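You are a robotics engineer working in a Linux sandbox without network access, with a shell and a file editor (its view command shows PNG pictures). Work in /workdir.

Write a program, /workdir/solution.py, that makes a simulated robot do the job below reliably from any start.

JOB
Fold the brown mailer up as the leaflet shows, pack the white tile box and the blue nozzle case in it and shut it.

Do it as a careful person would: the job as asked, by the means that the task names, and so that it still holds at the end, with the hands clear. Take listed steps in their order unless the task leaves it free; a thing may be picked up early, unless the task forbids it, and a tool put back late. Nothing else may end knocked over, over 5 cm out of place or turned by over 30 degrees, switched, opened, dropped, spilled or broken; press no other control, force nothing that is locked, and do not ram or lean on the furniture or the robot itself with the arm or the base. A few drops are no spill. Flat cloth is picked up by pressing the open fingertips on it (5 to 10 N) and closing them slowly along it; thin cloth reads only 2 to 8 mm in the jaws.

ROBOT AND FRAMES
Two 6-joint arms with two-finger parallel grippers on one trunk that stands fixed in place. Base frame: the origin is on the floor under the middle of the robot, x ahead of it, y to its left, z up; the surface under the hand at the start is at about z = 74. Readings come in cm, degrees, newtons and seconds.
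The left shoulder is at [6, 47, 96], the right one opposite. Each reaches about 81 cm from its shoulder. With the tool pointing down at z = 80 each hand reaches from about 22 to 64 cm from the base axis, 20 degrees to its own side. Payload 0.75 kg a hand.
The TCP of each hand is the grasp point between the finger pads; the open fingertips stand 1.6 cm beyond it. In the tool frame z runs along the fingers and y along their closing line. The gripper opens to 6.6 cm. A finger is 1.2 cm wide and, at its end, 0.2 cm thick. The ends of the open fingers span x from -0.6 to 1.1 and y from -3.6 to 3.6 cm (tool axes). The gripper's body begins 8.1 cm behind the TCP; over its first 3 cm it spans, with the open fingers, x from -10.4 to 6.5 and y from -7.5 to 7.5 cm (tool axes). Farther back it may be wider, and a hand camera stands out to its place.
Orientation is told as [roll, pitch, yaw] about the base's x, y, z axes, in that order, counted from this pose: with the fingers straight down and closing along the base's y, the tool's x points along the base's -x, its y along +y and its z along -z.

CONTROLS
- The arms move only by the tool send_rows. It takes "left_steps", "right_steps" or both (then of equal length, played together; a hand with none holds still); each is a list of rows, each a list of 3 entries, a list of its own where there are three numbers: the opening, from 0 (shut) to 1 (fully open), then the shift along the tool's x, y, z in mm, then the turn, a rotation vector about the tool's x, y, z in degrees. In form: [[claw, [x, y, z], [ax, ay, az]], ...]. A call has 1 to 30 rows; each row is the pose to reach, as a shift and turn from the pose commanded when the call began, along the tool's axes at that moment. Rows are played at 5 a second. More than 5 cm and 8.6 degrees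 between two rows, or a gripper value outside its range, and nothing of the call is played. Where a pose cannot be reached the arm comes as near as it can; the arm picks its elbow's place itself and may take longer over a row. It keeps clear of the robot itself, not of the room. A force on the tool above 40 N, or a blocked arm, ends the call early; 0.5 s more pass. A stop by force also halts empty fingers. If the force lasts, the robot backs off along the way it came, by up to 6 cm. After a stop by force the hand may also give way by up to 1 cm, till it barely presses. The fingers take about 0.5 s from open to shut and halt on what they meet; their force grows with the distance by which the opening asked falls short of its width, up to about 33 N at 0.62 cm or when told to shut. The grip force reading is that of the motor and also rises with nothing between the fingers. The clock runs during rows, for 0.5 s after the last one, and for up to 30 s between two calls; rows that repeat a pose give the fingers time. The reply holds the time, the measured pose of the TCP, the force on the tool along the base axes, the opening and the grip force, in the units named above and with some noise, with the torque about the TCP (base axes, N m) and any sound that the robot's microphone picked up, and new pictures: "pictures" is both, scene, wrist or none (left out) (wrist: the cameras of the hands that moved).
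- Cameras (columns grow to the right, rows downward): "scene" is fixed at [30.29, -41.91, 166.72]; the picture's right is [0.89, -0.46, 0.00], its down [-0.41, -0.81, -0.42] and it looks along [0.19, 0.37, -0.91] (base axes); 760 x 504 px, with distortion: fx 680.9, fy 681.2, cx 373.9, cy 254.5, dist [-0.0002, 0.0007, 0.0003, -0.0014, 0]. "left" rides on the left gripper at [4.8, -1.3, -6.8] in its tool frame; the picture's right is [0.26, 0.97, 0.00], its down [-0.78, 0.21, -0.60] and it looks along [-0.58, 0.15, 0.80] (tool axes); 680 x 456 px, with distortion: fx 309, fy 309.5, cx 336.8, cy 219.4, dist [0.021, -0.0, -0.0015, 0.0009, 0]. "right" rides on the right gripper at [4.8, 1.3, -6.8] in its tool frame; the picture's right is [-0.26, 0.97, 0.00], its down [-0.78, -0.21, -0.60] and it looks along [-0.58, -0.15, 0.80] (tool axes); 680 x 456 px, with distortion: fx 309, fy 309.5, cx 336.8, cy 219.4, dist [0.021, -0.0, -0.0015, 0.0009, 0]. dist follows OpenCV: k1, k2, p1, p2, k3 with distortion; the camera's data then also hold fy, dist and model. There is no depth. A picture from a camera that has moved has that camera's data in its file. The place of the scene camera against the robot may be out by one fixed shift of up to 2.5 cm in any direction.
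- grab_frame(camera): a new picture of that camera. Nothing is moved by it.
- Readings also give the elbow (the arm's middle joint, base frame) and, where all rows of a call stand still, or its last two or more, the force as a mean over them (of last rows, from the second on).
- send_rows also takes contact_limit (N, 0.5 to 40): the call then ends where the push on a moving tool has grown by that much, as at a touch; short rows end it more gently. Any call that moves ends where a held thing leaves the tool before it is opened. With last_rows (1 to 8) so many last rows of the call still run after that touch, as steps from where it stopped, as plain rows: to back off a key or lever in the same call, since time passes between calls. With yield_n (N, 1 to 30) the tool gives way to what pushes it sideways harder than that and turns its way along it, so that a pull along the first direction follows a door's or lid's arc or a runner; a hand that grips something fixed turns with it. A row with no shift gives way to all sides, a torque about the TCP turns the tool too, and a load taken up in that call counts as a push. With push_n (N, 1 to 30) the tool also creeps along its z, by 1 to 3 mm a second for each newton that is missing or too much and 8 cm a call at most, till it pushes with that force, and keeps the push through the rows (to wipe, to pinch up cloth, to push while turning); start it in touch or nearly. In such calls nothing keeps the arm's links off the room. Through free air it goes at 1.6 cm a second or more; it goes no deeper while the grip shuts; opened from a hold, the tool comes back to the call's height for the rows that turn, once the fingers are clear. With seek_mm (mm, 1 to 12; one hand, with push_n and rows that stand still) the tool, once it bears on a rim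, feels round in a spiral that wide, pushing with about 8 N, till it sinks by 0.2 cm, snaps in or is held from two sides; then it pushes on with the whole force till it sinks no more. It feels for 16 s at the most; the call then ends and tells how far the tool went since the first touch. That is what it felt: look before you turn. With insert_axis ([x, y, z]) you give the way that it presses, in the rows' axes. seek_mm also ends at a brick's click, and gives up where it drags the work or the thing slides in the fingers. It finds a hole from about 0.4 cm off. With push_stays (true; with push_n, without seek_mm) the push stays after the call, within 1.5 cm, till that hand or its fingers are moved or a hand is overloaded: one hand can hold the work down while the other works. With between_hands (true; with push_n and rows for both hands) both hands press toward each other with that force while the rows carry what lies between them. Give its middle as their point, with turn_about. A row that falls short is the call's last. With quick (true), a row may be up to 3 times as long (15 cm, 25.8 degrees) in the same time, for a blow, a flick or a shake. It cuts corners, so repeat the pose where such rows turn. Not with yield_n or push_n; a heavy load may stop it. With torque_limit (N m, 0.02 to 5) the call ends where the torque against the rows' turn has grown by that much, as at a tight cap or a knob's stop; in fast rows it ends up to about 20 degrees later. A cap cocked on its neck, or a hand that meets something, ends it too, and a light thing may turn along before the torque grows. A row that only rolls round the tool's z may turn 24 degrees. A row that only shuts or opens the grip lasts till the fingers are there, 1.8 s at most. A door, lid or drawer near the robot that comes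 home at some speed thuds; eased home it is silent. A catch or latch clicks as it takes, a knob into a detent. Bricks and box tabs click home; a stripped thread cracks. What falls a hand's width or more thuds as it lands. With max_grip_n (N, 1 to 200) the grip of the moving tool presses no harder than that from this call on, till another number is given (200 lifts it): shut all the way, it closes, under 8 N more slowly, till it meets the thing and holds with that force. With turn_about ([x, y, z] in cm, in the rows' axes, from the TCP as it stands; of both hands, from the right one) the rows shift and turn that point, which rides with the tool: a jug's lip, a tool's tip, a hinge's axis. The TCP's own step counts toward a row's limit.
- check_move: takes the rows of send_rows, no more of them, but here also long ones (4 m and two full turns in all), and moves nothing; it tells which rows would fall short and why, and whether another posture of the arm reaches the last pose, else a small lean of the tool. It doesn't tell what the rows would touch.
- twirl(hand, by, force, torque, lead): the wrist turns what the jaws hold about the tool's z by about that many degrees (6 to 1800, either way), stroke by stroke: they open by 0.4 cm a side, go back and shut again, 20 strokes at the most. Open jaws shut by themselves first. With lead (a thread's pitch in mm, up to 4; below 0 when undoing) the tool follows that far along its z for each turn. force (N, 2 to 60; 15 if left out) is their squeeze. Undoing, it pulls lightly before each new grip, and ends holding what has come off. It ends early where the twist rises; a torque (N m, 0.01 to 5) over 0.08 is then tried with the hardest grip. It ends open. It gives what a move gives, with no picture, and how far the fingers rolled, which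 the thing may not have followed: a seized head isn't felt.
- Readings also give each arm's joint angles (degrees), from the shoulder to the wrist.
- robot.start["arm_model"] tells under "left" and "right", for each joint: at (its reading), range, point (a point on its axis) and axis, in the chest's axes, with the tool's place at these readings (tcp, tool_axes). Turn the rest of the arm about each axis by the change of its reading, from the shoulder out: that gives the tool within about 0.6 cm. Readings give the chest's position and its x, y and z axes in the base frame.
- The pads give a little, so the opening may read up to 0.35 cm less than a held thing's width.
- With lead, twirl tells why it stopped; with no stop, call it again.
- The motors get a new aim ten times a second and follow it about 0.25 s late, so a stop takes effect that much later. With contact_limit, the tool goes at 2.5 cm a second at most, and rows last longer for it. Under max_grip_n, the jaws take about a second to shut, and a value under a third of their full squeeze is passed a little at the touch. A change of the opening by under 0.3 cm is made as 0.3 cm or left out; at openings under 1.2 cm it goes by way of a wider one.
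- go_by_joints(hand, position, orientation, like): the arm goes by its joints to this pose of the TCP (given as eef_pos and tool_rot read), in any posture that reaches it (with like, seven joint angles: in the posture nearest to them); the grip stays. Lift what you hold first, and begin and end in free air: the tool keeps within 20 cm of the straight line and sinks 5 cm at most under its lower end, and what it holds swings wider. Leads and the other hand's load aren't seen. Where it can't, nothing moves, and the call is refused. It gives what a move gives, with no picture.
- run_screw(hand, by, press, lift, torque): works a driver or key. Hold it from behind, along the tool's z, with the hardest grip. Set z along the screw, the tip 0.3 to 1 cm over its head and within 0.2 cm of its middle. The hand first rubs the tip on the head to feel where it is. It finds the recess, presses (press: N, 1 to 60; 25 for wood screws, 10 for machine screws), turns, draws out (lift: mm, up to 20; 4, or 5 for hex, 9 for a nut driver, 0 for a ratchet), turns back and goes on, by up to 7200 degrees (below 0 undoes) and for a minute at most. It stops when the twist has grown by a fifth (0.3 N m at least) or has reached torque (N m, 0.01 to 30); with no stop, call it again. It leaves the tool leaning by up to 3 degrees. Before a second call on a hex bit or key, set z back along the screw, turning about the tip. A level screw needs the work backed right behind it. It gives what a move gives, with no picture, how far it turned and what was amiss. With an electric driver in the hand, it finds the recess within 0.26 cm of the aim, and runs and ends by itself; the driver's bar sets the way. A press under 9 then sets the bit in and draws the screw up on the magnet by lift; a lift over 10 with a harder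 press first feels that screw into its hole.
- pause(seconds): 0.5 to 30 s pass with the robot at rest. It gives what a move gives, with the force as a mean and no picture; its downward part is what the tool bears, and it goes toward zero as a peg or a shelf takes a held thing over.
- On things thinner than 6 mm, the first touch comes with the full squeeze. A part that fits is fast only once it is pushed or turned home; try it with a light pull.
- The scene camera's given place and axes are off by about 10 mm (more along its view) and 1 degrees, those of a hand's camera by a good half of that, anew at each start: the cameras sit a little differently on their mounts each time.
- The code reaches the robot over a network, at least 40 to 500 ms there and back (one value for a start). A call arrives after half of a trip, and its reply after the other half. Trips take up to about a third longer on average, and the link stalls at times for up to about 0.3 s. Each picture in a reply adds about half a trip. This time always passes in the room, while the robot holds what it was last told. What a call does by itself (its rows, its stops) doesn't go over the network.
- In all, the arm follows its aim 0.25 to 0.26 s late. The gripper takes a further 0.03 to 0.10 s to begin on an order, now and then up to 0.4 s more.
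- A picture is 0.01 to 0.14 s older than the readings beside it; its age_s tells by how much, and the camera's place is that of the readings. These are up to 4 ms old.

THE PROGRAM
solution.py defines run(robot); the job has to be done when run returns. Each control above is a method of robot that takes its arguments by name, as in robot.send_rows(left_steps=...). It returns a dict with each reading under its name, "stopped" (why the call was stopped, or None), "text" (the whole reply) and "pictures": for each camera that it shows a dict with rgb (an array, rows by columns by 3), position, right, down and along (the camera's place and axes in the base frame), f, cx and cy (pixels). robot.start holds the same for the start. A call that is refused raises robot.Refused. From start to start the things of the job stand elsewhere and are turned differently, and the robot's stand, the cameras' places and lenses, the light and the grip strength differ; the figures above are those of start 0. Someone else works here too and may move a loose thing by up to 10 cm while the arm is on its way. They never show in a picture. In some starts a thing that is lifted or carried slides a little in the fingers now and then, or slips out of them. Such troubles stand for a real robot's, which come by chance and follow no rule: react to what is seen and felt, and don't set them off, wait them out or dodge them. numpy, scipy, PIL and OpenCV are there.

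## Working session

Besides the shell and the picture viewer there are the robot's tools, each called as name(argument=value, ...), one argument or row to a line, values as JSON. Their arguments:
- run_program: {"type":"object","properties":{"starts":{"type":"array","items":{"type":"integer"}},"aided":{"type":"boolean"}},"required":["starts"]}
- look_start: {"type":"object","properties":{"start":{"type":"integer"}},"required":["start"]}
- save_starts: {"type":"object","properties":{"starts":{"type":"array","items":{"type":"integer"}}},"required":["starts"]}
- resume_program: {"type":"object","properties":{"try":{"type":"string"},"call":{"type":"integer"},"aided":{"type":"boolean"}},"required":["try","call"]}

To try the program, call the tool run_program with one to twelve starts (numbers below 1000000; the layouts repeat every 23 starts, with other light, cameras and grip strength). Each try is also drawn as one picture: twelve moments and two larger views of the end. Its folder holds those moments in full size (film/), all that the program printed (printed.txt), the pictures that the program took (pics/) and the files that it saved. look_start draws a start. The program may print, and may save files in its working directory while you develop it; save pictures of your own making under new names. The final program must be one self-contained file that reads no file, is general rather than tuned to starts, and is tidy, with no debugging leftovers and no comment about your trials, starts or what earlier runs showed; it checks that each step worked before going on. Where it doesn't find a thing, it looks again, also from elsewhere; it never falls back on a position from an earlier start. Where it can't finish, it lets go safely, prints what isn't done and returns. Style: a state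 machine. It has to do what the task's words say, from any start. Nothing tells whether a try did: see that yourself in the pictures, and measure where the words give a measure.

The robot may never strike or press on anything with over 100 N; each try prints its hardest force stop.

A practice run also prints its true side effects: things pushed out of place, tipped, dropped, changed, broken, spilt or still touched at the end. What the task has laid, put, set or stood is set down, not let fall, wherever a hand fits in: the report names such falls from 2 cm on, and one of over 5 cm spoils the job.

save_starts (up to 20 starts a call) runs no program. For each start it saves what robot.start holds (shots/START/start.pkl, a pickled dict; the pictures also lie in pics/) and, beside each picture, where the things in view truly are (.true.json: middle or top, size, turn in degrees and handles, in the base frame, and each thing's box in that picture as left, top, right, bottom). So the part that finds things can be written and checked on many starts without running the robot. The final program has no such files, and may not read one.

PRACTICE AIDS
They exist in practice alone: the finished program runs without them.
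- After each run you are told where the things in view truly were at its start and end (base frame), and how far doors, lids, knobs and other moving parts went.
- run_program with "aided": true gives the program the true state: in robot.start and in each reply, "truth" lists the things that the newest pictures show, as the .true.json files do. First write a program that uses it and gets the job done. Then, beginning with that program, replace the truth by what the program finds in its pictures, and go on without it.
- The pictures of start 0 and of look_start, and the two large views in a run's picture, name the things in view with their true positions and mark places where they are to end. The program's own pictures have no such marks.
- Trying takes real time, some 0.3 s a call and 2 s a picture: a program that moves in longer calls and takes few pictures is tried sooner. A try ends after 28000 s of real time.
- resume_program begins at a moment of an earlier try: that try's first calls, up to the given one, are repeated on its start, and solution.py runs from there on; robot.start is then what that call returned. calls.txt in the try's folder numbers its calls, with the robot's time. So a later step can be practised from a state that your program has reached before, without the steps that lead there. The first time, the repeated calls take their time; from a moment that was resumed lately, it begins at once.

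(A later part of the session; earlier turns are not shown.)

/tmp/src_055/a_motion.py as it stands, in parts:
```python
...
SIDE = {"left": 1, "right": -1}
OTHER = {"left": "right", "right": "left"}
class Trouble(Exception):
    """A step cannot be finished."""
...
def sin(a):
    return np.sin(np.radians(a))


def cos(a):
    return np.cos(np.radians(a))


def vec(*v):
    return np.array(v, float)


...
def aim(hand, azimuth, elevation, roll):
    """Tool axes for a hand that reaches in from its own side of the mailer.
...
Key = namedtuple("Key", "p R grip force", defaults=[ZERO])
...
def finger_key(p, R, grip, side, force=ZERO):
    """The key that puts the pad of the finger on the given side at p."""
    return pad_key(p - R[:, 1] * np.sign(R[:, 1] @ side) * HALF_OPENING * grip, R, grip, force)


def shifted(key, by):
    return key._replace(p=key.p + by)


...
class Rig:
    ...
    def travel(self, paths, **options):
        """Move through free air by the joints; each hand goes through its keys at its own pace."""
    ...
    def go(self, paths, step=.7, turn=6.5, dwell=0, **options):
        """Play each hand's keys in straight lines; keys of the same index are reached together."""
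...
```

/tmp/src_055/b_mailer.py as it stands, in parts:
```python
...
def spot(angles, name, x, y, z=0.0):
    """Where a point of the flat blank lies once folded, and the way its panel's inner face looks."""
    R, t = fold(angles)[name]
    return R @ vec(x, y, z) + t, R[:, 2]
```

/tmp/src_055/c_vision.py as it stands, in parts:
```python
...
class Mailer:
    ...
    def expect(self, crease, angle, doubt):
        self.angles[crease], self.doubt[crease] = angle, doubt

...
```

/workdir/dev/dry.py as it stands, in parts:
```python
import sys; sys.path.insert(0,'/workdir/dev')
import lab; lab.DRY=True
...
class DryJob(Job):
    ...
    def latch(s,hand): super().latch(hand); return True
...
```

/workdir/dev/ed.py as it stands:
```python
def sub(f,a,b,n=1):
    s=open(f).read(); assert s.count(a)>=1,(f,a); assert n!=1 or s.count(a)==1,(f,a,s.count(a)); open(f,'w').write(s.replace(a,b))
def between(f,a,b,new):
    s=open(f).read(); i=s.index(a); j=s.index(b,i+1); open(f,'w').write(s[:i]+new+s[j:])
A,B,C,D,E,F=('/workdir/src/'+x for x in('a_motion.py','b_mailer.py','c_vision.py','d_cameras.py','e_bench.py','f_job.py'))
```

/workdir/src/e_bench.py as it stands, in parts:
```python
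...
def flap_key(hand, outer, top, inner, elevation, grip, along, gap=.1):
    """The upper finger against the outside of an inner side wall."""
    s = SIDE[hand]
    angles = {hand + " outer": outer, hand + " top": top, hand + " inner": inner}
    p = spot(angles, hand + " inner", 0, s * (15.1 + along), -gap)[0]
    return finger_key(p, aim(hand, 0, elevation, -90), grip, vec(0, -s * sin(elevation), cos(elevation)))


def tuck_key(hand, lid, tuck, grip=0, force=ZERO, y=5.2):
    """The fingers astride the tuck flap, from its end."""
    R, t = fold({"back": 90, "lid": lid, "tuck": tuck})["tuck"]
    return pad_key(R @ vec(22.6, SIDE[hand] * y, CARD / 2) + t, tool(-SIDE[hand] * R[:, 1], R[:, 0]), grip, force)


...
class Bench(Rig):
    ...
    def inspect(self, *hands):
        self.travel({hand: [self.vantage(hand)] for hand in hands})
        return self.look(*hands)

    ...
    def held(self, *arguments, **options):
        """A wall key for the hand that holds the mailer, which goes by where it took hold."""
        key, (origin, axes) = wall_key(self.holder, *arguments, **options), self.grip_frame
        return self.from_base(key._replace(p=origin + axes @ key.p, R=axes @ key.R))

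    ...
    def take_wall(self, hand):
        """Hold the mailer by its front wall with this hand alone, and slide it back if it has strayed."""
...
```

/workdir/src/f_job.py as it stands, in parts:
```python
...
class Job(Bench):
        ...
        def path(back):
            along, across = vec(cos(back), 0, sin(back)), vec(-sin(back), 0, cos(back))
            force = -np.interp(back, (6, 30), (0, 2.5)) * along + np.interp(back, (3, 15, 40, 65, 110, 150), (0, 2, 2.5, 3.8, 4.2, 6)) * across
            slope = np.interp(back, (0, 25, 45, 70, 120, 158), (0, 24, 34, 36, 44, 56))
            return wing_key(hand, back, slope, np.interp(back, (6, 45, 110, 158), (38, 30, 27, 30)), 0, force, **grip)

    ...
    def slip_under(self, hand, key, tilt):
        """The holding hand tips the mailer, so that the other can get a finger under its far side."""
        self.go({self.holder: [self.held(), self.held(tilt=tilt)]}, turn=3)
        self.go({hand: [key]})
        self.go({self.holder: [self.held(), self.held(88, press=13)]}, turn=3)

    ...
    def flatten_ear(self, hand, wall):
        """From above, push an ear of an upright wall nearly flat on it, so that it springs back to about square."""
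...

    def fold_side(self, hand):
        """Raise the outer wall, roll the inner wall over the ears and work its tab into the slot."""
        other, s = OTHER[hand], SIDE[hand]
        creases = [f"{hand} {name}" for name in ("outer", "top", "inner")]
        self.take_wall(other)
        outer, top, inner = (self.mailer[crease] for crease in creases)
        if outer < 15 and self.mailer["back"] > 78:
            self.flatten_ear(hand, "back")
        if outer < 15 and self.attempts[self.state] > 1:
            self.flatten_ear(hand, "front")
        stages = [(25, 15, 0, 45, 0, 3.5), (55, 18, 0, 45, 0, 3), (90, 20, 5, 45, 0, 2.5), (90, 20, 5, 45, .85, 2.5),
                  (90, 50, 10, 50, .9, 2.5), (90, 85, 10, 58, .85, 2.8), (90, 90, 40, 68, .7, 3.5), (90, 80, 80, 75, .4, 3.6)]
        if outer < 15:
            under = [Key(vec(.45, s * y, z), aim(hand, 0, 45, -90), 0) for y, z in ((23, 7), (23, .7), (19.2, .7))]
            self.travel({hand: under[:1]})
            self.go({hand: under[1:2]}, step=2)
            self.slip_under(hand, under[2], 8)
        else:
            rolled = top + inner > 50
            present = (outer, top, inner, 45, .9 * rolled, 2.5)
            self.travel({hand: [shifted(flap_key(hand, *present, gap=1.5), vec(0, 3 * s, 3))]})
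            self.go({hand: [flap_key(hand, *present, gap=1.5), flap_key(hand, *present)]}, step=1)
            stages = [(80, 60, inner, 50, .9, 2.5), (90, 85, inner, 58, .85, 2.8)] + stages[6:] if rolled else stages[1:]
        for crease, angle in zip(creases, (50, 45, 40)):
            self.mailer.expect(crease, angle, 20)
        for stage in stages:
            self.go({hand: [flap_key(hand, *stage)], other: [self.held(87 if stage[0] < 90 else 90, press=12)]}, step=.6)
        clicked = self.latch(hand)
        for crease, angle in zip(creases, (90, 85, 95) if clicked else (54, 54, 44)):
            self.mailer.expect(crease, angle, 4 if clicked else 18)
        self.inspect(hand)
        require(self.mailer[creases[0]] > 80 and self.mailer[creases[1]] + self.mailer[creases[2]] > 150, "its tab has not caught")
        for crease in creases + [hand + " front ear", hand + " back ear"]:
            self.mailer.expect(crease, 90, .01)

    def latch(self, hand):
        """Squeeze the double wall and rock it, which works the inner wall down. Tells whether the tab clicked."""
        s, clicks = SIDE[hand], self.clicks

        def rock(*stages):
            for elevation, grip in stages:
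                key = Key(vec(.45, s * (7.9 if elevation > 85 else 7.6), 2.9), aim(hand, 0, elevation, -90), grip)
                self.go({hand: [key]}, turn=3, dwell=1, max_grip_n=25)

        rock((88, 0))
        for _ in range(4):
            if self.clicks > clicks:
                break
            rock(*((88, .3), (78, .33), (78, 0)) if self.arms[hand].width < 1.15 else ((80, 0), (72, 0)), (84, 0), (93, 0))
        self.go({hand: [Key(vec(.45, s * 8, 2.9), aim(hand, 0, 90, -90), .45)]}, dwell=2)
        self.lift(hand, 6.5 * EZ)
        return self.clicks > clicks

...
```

```bash
cd /workdir; cat > /tmp/e.py <<'EOF'
import sys; sys.path.insert(0,'/workdir/dev')
from ed import *
sub(E,'''def tuck_key(''','''def outer_key(hand, outer, elevation, grip, gap=.1):
    """The lower finger against an outer side wall."""
    s = SIDE[hand]
    p = spot({hand + " outer": outer}, hand + " outer", 0, s * 11.2, -gap)[0]
    return finger_key(p, aim(hand, 0, elevation, -90), grip, vec(0, s * sin(elevation), -cos(elevation)))


def tuck_key(''')
between(F,'    def fold_side(self','    def latch(self','''    def fold_side(self, hand):
        creases = [f"{hand} {name}" for name in ("outer", "top", "inner")]
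        self.take_wall(OTHER[hand])
        if self.mailer[creases[0]] < 15 and self.mailer["back"] > 78:
            self.flatten_ear(hand, "back")
        for _ in range(2):
            outer, top, inner = (self.mailer[crease] for crease in creases)
            for crease, angle in zip(creases, (50, 45, 40)):
                self.mailer.expect(crease, angle, 20)
            if top + inner < 50:
                self.roll_side(hand, outer, top, inner)
            else:
                self.gather_side(hand, outer)
            clicked = self.latch(hand)
            for crease, angle in zip(creases, (90, 85, 95) if clicked else (54, 50, 50)):
                self.mailer.expect(crease, angle, 4 if clicked else 18)
            self.inspect(hand)
            outer, top, inner = (self.mailer[crease] for crease in creases)
            if outer > 80 and top + inner > 150:
                break
        else:
            raise Trouble("its tab has not caught")
        for crease in creases + [hand + " front ear", hand + " back ear"]:
            self.mailer.expect(crease, 90, .01)

    def roll_side(self, hand, outer, top, inner):
        """Raise the outer wall and roll the inner wall over the ears."""
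        s = SIDE[hand]
        stages = [(25, 15, 0, 45, 0, 3.5), (55, 18, 0, 45, 0, 3), (90, 20, 5, 45, 0, 2.5), (90, 20, 5, 45, .85, 2.5),
                  (90, 50, 10, 50, .9, 2.5), (90, 85, 10, 58, .85, 2.8), (90, 90, 40, 68, .7, 3.5), (90, 80, 80, 75, .4, 3.6)]
        if outer < 15:
            under = [Key(vec(.45, s * y, z), aim(hand, 0, 45, -90), 0) for y, z in ((23, 7), (23, .7), (19.2, .7))]
            self.travel({hand: under[:1]})
            self.go({hand: under[1:2]}, step=2)
            self.slip_under(hand, under[2], 8)
        else:
            behind = flap_key(hand, outer, top, inner, 45, 0, 2.5, 1.5)
            self.travel({hand: [shifted(behind, vec(0, 3 * s, 3))]})
            self.go({hand: [behind]}, step=1)
        for stage in stages[outer >= 15:]:
            self.go({hand: [flap_key(hand, *stage)], self.holder: [self.held(87 if stage[0] < 90 else 90, press=12)]}, step=.6)

    def gather_side(self, hand, outer):
        """Take a side that has been rolled and has sprung back between the fingers again."""
        behind = outer_key(hand, outer, 30, 1, 2)
        self.travel({hand: [shifted(behind, vec(0, 4 * SIDE[hand], 2))]})
        self.go({hand: [behind], self.holder: [self.held(press=12)]}, step=1.5)
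        stages = ((outer, 30, 1), (max(outer, 75), 38, 1), (90, 45, 1), (90, 60, .85), (90, 70, .65), (90, 76, .4))
        self.go({hand: [outer_key(hand, *stage) for stage in stages]}, step=.5, turn=4)

''')
EOF
python3 /tmp/e.py; python3 dev/dry.py NONE 0 1 7 8 10 6 12 13 14 16 17 18 19 20 21 22 2>&1 | grep -v 'go pry' | cut -c1-200
```

```text
Still running in the background as job /tmp/bash_jobs.1000/3374684c982b (pid 10259).
```

```bash
cd /workdir; cat src/d_cameras.py; ls dev
```

```text
# ------------------------------------------------------------------ things

Thing = namedtuple("Thing", "name length width height")
Place = namedtuple("Place", "p yaw")
TILES, NOZZLES = Thing("tile box", 7, 4.5, 1.7), Thing("nozzle case", 6, 4, 1.8)


def find_thing(thing, view, middle, reach, base):
    """Places within reach of a point where the thing is seen lying at this height, nearest first.

    The tile box is known by the green stripe beside its print, the nozzle case by its label in a blue frame."""
    step = .1 if reach > 15 else .05
    plane = grid(middle, reach + 4, step, base + thing.height)
    if thing is TILES:
        mark, size = view.at(view.green, plane) > .14, (7, .87)
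    else:
        mark, size = view.at(view.brown, plane) < -1.1, (4.85, 2.85)
    outlines, nesting = cv2.findContours(mark.astype(np.uint8), cv2.RETR_CCOMP, cv2.CHAIN_APPROX_SIMPLE)
    places = []
    for i, outline in enumerate(outlines):
        a, b, c, d = plane[0, 0] * [1, 1, 0] + np.c_[cv2.boxPoints(cv2.minAreaRect(outline))[:, ::-1] * step, [0] * 4]
        long, short = sorted((b - a, c - b), key=norm, reverse=True)
        is_hole, filled = nesting[0, i, 3] >= 0, cv2.contourArea(outline) * step ** 2 > .6 * size[0] * size[1]
        if is_hole != (thing is NOZZLES) or not filled or max(abs(norm(long) - size[0]), abs(norm(short) - size[1])) > .6:
            continue
        p, along = (a + c) / 2 + base * EZ, unit(long)
        if thing is TILES:
            across = np.cross(EZ, along)
            band = p + thing.height * EZ + np.linspace(-2.8, 2.8, 57)[:, None, None] * along
            ink = [np.abs(np.diff(view.at(view.light, band + np.linspace(.9, 3.3, 13)[:, None] * s * across), axis=0))
                   for s in (1, -1)]
            left, right = map(np.median, ink)
            if max(left, right) < 2 * min(left, right):
                continue
            p = p + across * (thing.width - size[1]) / 2 * np.sign(left - right)
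        if norm((p - middle)[:2]) < reach:
            places.append(Place(p, heading(along)))
    return sorted(places, key=lambda place: norm(place.p - middle))


# ----------------------------------------------------------------- cameras

# A camera's pose as it follows from the flat blank, had that lain exactly where it was thought to lie.
Sighting = namedtuple("Sighting", "camera joints blank position axes weight")
ARM_DOUBT = np.r_[[1.5] * 3, [2.5] * 3, [.6] * 3, [.7] * 3, [.5] * 3, [.7] * 3]
SCENE_DOUBT = vec(1.3, 1.3, 1.8, 1, 1, 1)


def camera_pose(picture):
    axes = np.stack([picture[name] for name in ("right", "down", "along")], 1)
    return np.array(picture["position"], float), Rotation.from_matrix(axes).as_matrix()


class Cameras:
    """Takes views, and calibrates cameras and arms against the flat blank."""

    def __init__(self, rig):
        pictures = rig.robot.start["pictures"]
        self.rig = rig
        self.scene, self.scene_errors = camera_pose(pictures["scene"]), np.zeros(6)
        self.mounts = {}
        for hand, arm in rig.arms.items():
            (p, R), (position, axes) = arm.chain(arm.measured)[:2], camera_pose(pictures[hand])
            self.mounts[hand] = R.T @ (position - p), R.T @ axes
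        self.sightings, self.blanks = [], []

    def pose(self, camera, joints, errors=None):
        if camera == "scene":
            e = self.scene_errors if errors is None else errors
            return self.scene[0] + e[:3], rot(e[3:]) @ self.scene[1]
        arm, (shift, turn) = self.rig.arms[camera], self.mounts[camera]
        e = arm.errors if errors is None else errors
        p, R = arm.true_tcp(joints, e)
        return p + R @ (shift + e[6:9]), R @ rot(e[9:12]) @ turn

    def view(self, camera):
        picture = self.rig.call("grab_frame", camera=camera)["pictures"][camera]
        joints, play = None, vec(.02, .02, .02, .02, .02, .02)
        if camera != "scene":
            arm, (shift, turn), (position, axes) = self.rig.arms[camera], self.mounts[camera], camera_pose(picture)
            joints = arm.invert(position - axes @ turn.T @ shift, axes @ turn.T, arm.measured)[0]
            play = vec(.1, .1, .1, .3, .3, .3) * (1 + norm(arm.force) / 4)
        view = View(picture, *self.pose(camera, joints), play)
        view.camera, view.joints = camera, joints
        return view

    def key(self, hand, R, target, distance):
        """The key from which a hand's camera sees a point just beyond the fingers."""
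        shift, turn = self.mounts[hand]
        return Key(target - distance * R @ turn @ vec(0, -sin(10), cos(10)) + R @ (TIP * EZ - shift), R, 1)

    def start_series(self, mailer):
        """The sightings that follow are of the blank lying still about here."""
        self.blanks.append(vec(*mailer.origin[:2], mailer.yaw))

    def sight(self, view):
        """Note how a view shows the flat blank. Tells whether it does so well."""
        x, y, yaw = self.blanks[-1]
        blank = Mailer(vec(x, y, TABLE), yaw)
        share = blank.search(view, 7, 6)
        view.play = vec(3, 3, 3, 5, 5, 5)
        change, information = blank.adjust([view], np.full(6, 1e-3))
        view = view.moved(change[-6:])
        if share < .15 or blank.misfit(view) > 5:
            return False
        floor = vec(.05, .05, .05, .15, .15, .15) * (.1 if view.camera == "scene" else 1)
        spread = np.linalg.inv(information)[-6:, -6:] + np.diag(floor ** 2)
        weight = np.linalg.cholesky(np.linalg.inv(spread)).T @ np.kron(np.eye(2), blank.axes)
        self.sightings.append(Sighting(view.camera, view.joints, len(self.blanks) - 1,
                                       blank.axes.T @ (view.position - blank.origin), blank.axes.T @ view.axes, weight))
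        return True

    def calibrate(self):
        """Fit the errors of arms and cameras and the blank's poses to all sightings. Gives the blank as it lies."""
        parts = {"left": slice(0, 18), "right": slice(18, 36), "scene": slice(36, 42)}
        doubt = np.r_[ARM_DOUBT, ARM_DOUBT, SCENE_DOUBT]

        def misses(x):
            rows = []
            for s in self.sightings:
                (p, R), blank = self.pose(s.camera, s.joints, x[parts[s.camera]]), x[42:].reshape(-1, 3)[s.blank]
                back = rot(-blank[2] * EZ)
                miss = s.weight @ np.r_[back @ (p - vec(*blank[:2], TABLE)) - s.position, rotvec(back @ R @ s.axes.T)]
                rows.append(miss)
            return np.array(rows)

        x = np.r_[self.rig.arms["left"].errors, self.rig.arms["right"].errors, self.scene_errors, np.ravel(self.blanks)]
        trust = np.ones((len(self.sightings), 1))
        for _ in range(3):
            x = least_squares(lambda x: np.r_[np.ravel(misses(x) * trust), x[:42] / doubt], x, max_nfev=3).x
            trust = (1 + np.mean(misses(x) ** 2, 1, keepdims=True) / 3) ** -.5
        self.misses = misses(x)
        for hand, arm in self.rig.arms.items():
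            arm.errors = x[parts[hand]]
        self.scene_errors, self.blanks = x[parts["scene"]], list(x[42:].reshape(-1, 3))
        return Mailer(vec(*self.blanks[-1][:2], TABLE), self.blanks[-1][2])


class TableMap:
    """How far points lie from the table's edge and from anything that stands on it, the job's things aside."""

    MIDDLE, REACH, STEP = vec(45, 0), 70, .5

    def __init__(self, scenes, blank, places):
        ground = grid(self.MIDDLE, self.REACH, self.STEP, TABLE)
        bare = scenes[0].at(cv2.dilate(scenes[0].silhouette(blank.polygons()), disc(4)), ground) > .5
        for view in scenes:
            even = cv2.morphologyEx(cv2.GaussianBlur(view.light, (0, 0), .7), cv2.MORPH_GRADIENT, disc(1)) < .05
            bare |= view.at(view.table & even, ground) > .7
        for place in places:
            bare |= np.linalg.norm(ground - place.p, axis=2) < 6
        bare = cv2.medianBlur(bare.astype(np.uint8), 3)
        pieces = cv2.connectedComponents(cv2.morphologyEx(bare, cv2.MORPH_OPEN, disc(2.5 / self.STEP)))[1]
        table = (pieces == pieces[self.cells(blank.origin)]).astype(np.uint8)
        self.distance = self.STEP * (cv2.distanceTransform(table, cv2.DIST_L2, 3) - cv2.distanceTransform(1 - table, cv2.DIST_L2, 3))

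    def cells(self, points):
        index = np.round((points[..., :2] - self.MIDDLE + self.REACH) / self.STEP).astype(int)
        return tuple(np.clip(index, 0, round(2 * self.REACH / self.STEP)).T)

    def __call__(self, points):
        return self.distance[self.cells(points)]
__pycache__
base0.py
bot.py
cal1.py
cal11.pkl
cal2.py
cal3.py
chk.py
dims.py
dry.py
ed.py
flat.py
fr1.py
fr2.py
fr3.py
geo.py
go.sh
hull.py
kin.py
l2.sh
lab.py
lab_v1.py
last.sh
lock
mont.py
ov.py
pic.py
rect.py
rows.py
src_v1
srch.py
steps.py
sum.sh
x1.py
```

```bash
cat /tmp/bash_jobs.1000/3374684c982b/rc 2>/dev/null; cat /tmp/bash_jobs.1000/3374684c982b/stdout | cut -c1-220 | tail -80; cat /workdir/solution.py; wc /workdir/src/*.py
```

```text
import sys; sys.path.insert(0,'/workdir/dev')
from lab import *
def run(robot): lab_run(robot,resume=('051_start0',89),stop_at='RIGHT_SIDE')
  322  1711 13222 /workdir/src/a_motion.py
   58   362  2497 /workdir/src/b_mailer.py
  249  1535 13077 /workdir/src/c_vision.py
  164  1004  8474 /workdir/src/d_cameras.py
  306  1846 15145 /workdir/src/e_bench.py
  707  4207 36431 /workdir/src/f_job.py
 1806 10665 88846 total
```

```bash
cd /workdir; cat src/a_motion.py src/b_mailer.py
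```

```text
import copy
import cv2
import numpy as np
from collections import Counter, namedtuple
from contextlib import suppress
from enum import Enum
from scipy.optimize import least_squares
from scipy.spatial import cKDTree
from scipy.spatial.transform import Rotation

# Units are cm, degrees and newtons throughout.
EX, EY, EZ = np.eye(3)
ZERO = np.zeros(3)
TABLE = 74
SIDE = {"left": 1, "right": -1}
OTHER = {"left": "right", "right": "left"}


class Trouble(Exception):
    """A step cannot be finished."""


def require(condition, complaint):
    if not condition:
        raise Trouble(complaint)


# ---------------------------------------------------------------- geometry

def sin(a):
    return np.sin(np.radians(a))


def cos(a):
    return np.cos(np.radians(a))


def vec(*v):
    return np.array(v, float)


def norm(v):
    return float(np.linalg.norm(v))


def unit(v):
    return np.asarray(v, float) / norm(v)


def rot(v):
    """Rotation matrix of a rotation vector."""
    return cv2.Rodrigues(np.radians(np.asarray(v, float)))[0]


def rotvec(R):
    return Rotation.from_matrix(R).as_rotvec(degrees=True)


def heading(v):
    return float(np.degrees(np.arctan2(v[1], v[0])))


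def wrap(angle, period=360):
    return (angle + period / 2) % period - period / 2


def tool(z, x):
    """Tool axes with the fingers along z and the camera side toward x."""
    z = unit(z)
    x = unit(x - z * (x @ z))
    return np.stack([x, np.cross(z, x), z], 1)


def aim(hand, azimuth, elevation, roll):
    """Tool axes for a hand that reaches in from its own side of the mailer.

    Azimuth swings the wrist toward the lid. At roll 0 the camera hangs below
    the fingers, at -90 it faces the robot, at 180 it is on top."""
    s = SIDE[hand]
    flat = vec(sin(azimuth), s * cos(azimuth), 0)
    below = flat * sin(elevation) - EZ * cos(elevation)
    across = vec(cos(azimuth), -s * sin(azimuth), 0)
    return tool(-flat * cos(elevation) - EZ * sin(elevation), below * cos(roll) + across * sin(roll))


# -------------------------------------------------------------------- arms

# A goal for a hand in the mailer's frame: the point midway between the
# fingertips, the tool's axes, the opening and the force that it is to exert.
Key = namedtuple("Key", "p R grip force", defaults=[ZERO])

TIP = 1.6
HALF_OPENING = 3.3
JOINTS = [0, 1, 3, 4, 5, 6]
JOINT_STIFFNESS = vec(.75, 4, 4, .175, .65, .175)
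JOINT_LAG = vec(.18, .75, .5, .1, .3, .25)
JOINT_SAG = vec(0, .45, -.1, 0, .1, 0)


def pad_key(p, R, grip=0, force=ZERO):
    """The key that has p midway between the ends of the pads."""
    return Key(p - .45 * R[:, 0], R, grip, force)


def finger_key(p, R, grip, side, force=ZERO):
    """The key that puts the pad of the finger on the given side at p."""
    return pad_key(p - R[:, 1] * np.sign(R[:, 1] @ side) * HALF_OPENING * grip, R, grip, force)


def shifted(key, by):
    return key._replace(p=key.p + by)


class Arm:
    """Kinematics of one arm, its calibration and what it has been told."""

    def __init__(self, name, start):
        model = start["arm_model"][name]
        chest = vec(0, 0, round(start["chest position"][2]))
        self.name = name
        self.zero = np.array(model["at"])[JOINTS]
        self.limits = np.array(model["range"])[JOINTS]
        self.points = np.array(model["point"])[JOINTS] + chest
        self.axes = np.array([unit(a) for a in np.array(model["axis"])[JOINTS]])
        self.tcp = np.array(model["tcp"]) + chest
        self.tcp_axes = Rotation.from_matrix(np.array(model["tool_axes"]).T).as_matrix()
        self.shoulder = vec(6, 47 * SIDE[name], chest[2])
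        # Joint offsets, camera shift and turn, shoulder shift and turn.
        self.errors = np.zeros(18)
        self.grip = 1.0
        self.lagging = np.zeros(6)
        self.sag = JOINT_SAG.copy()
        self.read(start)
        self.reset()

    def chain(self, q):
        R, t, points, axes = np.eye(3), ZERO, [], []
        for point, axis, angle in zip(self.points, self.axes, q - self.zero):
            points.append(R @ point + t)
            axes.append(R @ axis)
            Q = rot(axis * angle)
            t, R = t + R @ (point - Q @ point), R @ Q
        return R @ self.tcp + t, R @ self.tcp_axes, np.array(points), np.array(axes)

    def invert(self, p, R, q):
        """Joint angles near q for a pose as the motors read it, and what is left over."""
        weight = vec(1, 1, 1, .3, .3, .3)
        for _ in range(40):
            p_now, R_now, points, axes = self.chain(q)
            miss = np.r_[p - p_now, rotvec(R @ R_now.T)] * weight
            if norm(miss) < .005:
                break
            J = np.vstack([np.radians(np.cross(axes, p_now - points)).T, axes.T]) * weight[:, None]
            dq = np.linalg.solve(J.T @ J + 1e-4 * np.eye(6), J.T @ miss)
            q = np.clip(q + dq * min(1, 15 / np.abs(dq).max()), *self.limits.T)
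        return q, norm(miss)

    def true_tcp(self, q, errors=None):
        e = self.errors if errors is None else errors
        p, R = self.chain(q + e[:6])[:2]
        B = rot(e[15:])
        return B @ (p - self.shoulder) + self.shoulder + e[12:15], B @ R

    def tip(self, q):
        p, R = self.true_tcp(q)
        return p + TIP * R[:, 2], R

    def solve(self, tip, R, q):
        e = self.errors
        B = rot(e[15:])
        p = B.T @ (tip - TIP * R[:, 2] - self.shoulder - e[12:15]) + self.shoulder
        q, miss = self.invert(p, B.T @ R, q + e[:6])
        return q - e[:6], miss

    def read(self, reply):
        R = Rotation.from_euler("xyz", reply[self.name + "_tool_rot"], degrees=True).as_matrix()
        q = np.array(reply[self.name + "_joint angles"])[JOINTS]
        self.measured = self.invert(np.array(reply[self.name + "_eef_pos"]), R * [-1, 1, -1], q)[0]
        self.width = reply[self.name + "_gripper_width"]

    def reset(self):
        """After a stop the robot takes the pose where it stands as the commanded one."""
        self.goal = self.measured.copy()
        self.force = ZERO
        self.command = self.chain(self.goal)[:2]

    def lead(self, q, force):
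        """The pose to command so that the soft joints stand at q and exert this force."""
        self.lagging = np.clip(self.lagging + (q - self.goal) / .25, -1, 1)
        self.goal, self.force = q, force
        p, R, points, axes = self.chain(q)
        torque = np.cross(axes, p + TIP * R[:, 2] - points) @ force / 100
        return self.chain(q + JOINT_LAG * self.lagging - self.sag + torque / JOINT_STIFFNESS)[:2]


class Rig:
    """Moves both hands through keys that are given in the mailer's frame."""

    def __init__(self, robot):
        self.robot = robot
        self.arms = {name: Arm(name, robot.start) for name in SIDE}
        self.origin, self.axes = vec(35, 0, TABLE), np.eye(3)
        self.clicks = 0

    def call(self, control, **arguments):
        reply = getattr(self.robot, control)(**arguments)
        if "left_eef_pos" in reply:
            for arm in self.arms.values():
                arm.read(reply)
        self.clicks += "heard: click" in reply["text"]
        return reply

    def local(self, p, R):
        return self.axes.T @ (p - self.origin), self.axes.T @ R

    def from_base(self, key):
        """A key that is given in the robot's base frame."""
        return Key(*self.local(key.p, key.R), key.grip, self.axes.T @ key.force)

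    def key(self, hand):
        """What the hand was last told."""
        arm = self.arms[hand]
        return self.from_base(Key(*arm.tip(arm.goal), arm.grip, arm.force))

    def at(self, hand):
        """Where the fingertips have got to."""
        arm = self.arms[hand]
        return self.local(*arm.tip(arm.measured))[0]

    def lag(self, hand):
        return self.key(hand).p - self.at(hand)

    def joints(self, hand, p, R, q):
        q, miss = self.arms[hand].solve(self.origin + self.axes @ p, self.axes @ R, q)
        require(miss < .5, f"a pose is out of the {hand} arm's reach")
        return q

    def posture(self, hand, key):
        """Joint angles for a key with the wrist bent downward, or None if it is out of reach."""
        arm = self.arms[hand]
        for forearm, roll in ((0, 0), (70, -110), (-70, 110), (40, 110), (-40, -110)):
            q, miss = arm.solve(self.origin + self.axes @ key.p, self.axes @ key.R, vec(45, 35, 95, forearm, 50, roll))
            if miss < .1 and q[4] > 0 and q[2] > 25:
                return q
        return None

    def travel(self, paths, **options):
        """Move through free air by the joints; each hand goes through its keys at its own pace."""
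        plan = {}
        for hand, keys in paths.items():
            arm, plan[hand] = self.arms[hand], []
            q = arm.goal
            for key in keys:
                end = self.posture(hand, key)
                require(end is not None, f"a pose is out of the {hand} arm's reach")
                way = [arm.tip(q + (end - q) * u) for u in np.linspace(0, 1, 9)]
                count = int(np.ceil(8 * max(max(norm(b[0] - a[0]) / 3.8, norm(rotvec(a[1].T @ b[1])) / 7.8, .1)
                                            for a, b in zip(way, way[1:]))))
                plan[hand] += [(q + (end - q) * u, key.grip, ZERO) for u in np.arange(1, count + 1) / count]
                q = end
        count = max(map(len, plan.values()))
        self.play({hand: rows + rows[-1:] * (count - len(rows)) for hand, rows in plan.items()}, **options)

    def go(self, paths, step=.7, turn=6.5, dwell=0, **options):
        """Play each hand's keys in straight lines; keys of the same index are reached together."""
        last = {hand: self.key(hand) for hand in paths}
        plan = {hand: [] for hand in paths}
        for i in range(max(map(len, paths.values()))):
            goal = {hand: keys[min(i, len(keys) - 1)] for hand, keys in paths.items()}
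            count = int(np.ceil(max(max(1, norm(goal[h].p - a.p) / step, norm(rotvec(a.R.T @ goal[h].R)) / turn,
                                        norm((goal[h].force - a.force) * [1, 1, .3]) / 2) for h, a in last.items())))
            for hand, a in last.items():
                b = goal[hand]
                q = plan[hand][-1][0] if plan[hand] else self.arms[hand].goal
                swing = rotvec(a.R.T @ b.R)
                for u in np.arange(1, count + 1) / count:
                    q = self.joints(hand, a.p + (b.p - a.p) * u, a.R @ rot(swing * u), q)
                    plan[hand].append((q, a.grip + (b.grip - a.grip) * u, a.force + (b.force - a.force) * u))
            last = goal
        self.play({hand: rows + rows[-1:] * dwell for hand, rows in plan.items()}, **options)

    def play(self, plan, **options):
        """Send rows of joint goals, opening and force."""
        poses = {hand: [(*self.arms[hand].command, self.arms[hand].grip)] for hand in plan}
        for rows in zip(*plan.values()):
            ends = {h: (*self.arms[h].lead(q, self.axes @ force), grip) for h, (q, grip, force) in zip(plan, rows)}
            moves = {h: (p - poses[h][-1][0], rotvec(poses[h][-1][1].T @ R)) for h, (p, R, _) in ends.items()}
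            count = int(np.ceil(max(max(1, norm(d) / 4.8, norm(w) / 8.3) for d, w in moves.values())))
            for hand, (d, w) in moves.items():
                p, R, _ = poses[hand][-1]
                poses[hand] += [(p + d * u, R @ rot(w * u), ends[hand][2]) for u in np.arange(1, count + 1) / count]
        for i in range(0, len(next(iter(poses.values()))) - 1, 30):
            steps = {}
            for hand, track in poses.items():
                (p0, R0, _), *batch = track[i:i + 31]
                steps[hand + "_steps"] = [[float(np.clip(grip, 0, 1)), (10 * R0.T @ (p - p0)).tolist(),
                                           rotvec(R0.T @ R).tolist()] for p, R, grip in batch]
                self.arms[hand].command, self.arms[hand].grip = batch[-1][:2], batch[-1][2]
            reply = self.call("send_rows", **steps, **options)
            short = [hand for hand in SIDE if hand + " hand out of reach" in reply["text"]]
            for hand in SIDE if reply["stopped"] else short:
                self.arms[hand].reset()
            if reply["stopped"] or short:
                raise Trouble(f"a move was cut short ({reply['stopped'] or 'out of reach'})")

    def lift(self, hand, by):
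        """Take the load off a hand and move it straight away."""
        key = self.key(hand)._replace(force=ZERO)
        self.go({hand: [key, shifted(key, by)]}, step=2)

    def settle(self, *hands, tolerance=.12):
        """In free air, trim the joints' commands until the fingertips are at their goal."""
        for _ in range(3):
            off = [hand for hand in hands if norm(self.lag(hand)) > tolerance]
            if not off:
                return
            for arm in map(self.arms.get, off):
                miss = arm.goal - arm.measured
                miss[np.abs(miss) < .06] = 0
                arm.sag = arm.sag - miss * np.where(np.sign(miss) * arm.lagging > .9, .8, .3)
                arm.lagging = np.where(miss != 0, np.sign(miss), arm.lagging)
            self.play({hand: [(self.arms[hand].goal, self.arms[hand].grip, ZERO)] * 2 for hand in off})


# ------------------------------------------------------------------ mailer
# The mailer's frame has its origin on the table under the middle of the base,
# x toward the lid, y to the left. Outlines are those of the flat blank.

CARD = .28
Panel = namedtuple("Panel", "parent hinge out outline")


def arc(x, y, radius, start, end, count):
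    return [(x + radius * cos(a), y + radius * sin(a)) for a in np.linspace(start, end, count)]


def mirrored(half):
    return half + [(x, -y) for x, y in half[::-1]]


def lay_out_panels():
    panels = {
        "base": Panel(None, ZERO, EX, mirrored([(-4.64, 8.33), (4.64, 8.33)])),
        "front": Panel("base", -4.64 * EX, -EX, mirrored(arc(-10.7, 0, 1.1, 15, 90, 4) + [(-10.7, 8), (-4.64, 8)])),
        "back": Panel("base", 4.64 * EX, EX, mirrored([(4.64, 8), (10.75, 8)])),
        "lid": Panel("back", 10.75 * EX, EX, mirrored([(10.75, 7.2), (19.7, 7.2)])),
        "tuck": Panel("lid", 19.7 * EX, EX, mirrored([(19.7, 6.7)] + arc(22.9, 4.4, 2.3, 90, 0, 5))),
    }
    ear = [(4.95, 8), (10.55, 8), (10.45, 9.7), (8.9, 12.2), (5.3, 12.2), (4.95, 11.9)]
    wing = [(10.95, 7.2), (11.6, 9.2), (13, 11), (14.9, 12.3), (17.2, 12.3), (19.1, 7.2)]
    for side, s in SIDE.items():
        for name, parent, outline in (
                ("front ear", "front", [(-x, y) for x, y in ear]),
                ("back ear", "back", ear),
                ("wing", "lid", wing),
                ("outer", "base", [(-4.78, 8.33), (4.78, 8.33), (4.78, 14.43), (-4.78, 14.43)]),
                ("top", side + " outer", [(-4.38, 14.43), (4.38, 14.43), (4.38, 15.1), (-4.38, 15.1)]),
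                ("inner", side + " top", [(-4.35, 15.1), (4.35, 15.1), (4.05, 21.05), (-4.05, 21.05)])):
            panels[f"{side} {name}"] = Panel(parent, s * outline[0][1] * EY, s * EY, [(x, s * y) for x, y in outline])
    return panels


PANELS = lay_out_panels()


def fold(angles):
    """Turn and shift of every panel for the given crease angles."""
    poses = {"base": (np.eye(3), ZERO)}
    for name, panel in list(PANELS.items())[1:]:
        R, t = poses[panel.parent]
        Q = rot(np.cross(panel.out, EZ) * angles.get(name, 0))
        hinge = panel.hinge + EZ * CARD / 2
        poses[name] = R @ Q, t + R @ (hinge - Q @ hinge)
    return poses


def spot(angles, name, x, y, z=0.0):
    """Where a point of the flat blank lies once folded, and the way its panel's inner face looks."""
    R, t = fold(angles)[name]
    return R @ vec(x, y, z) + t, R[:, 2]
```

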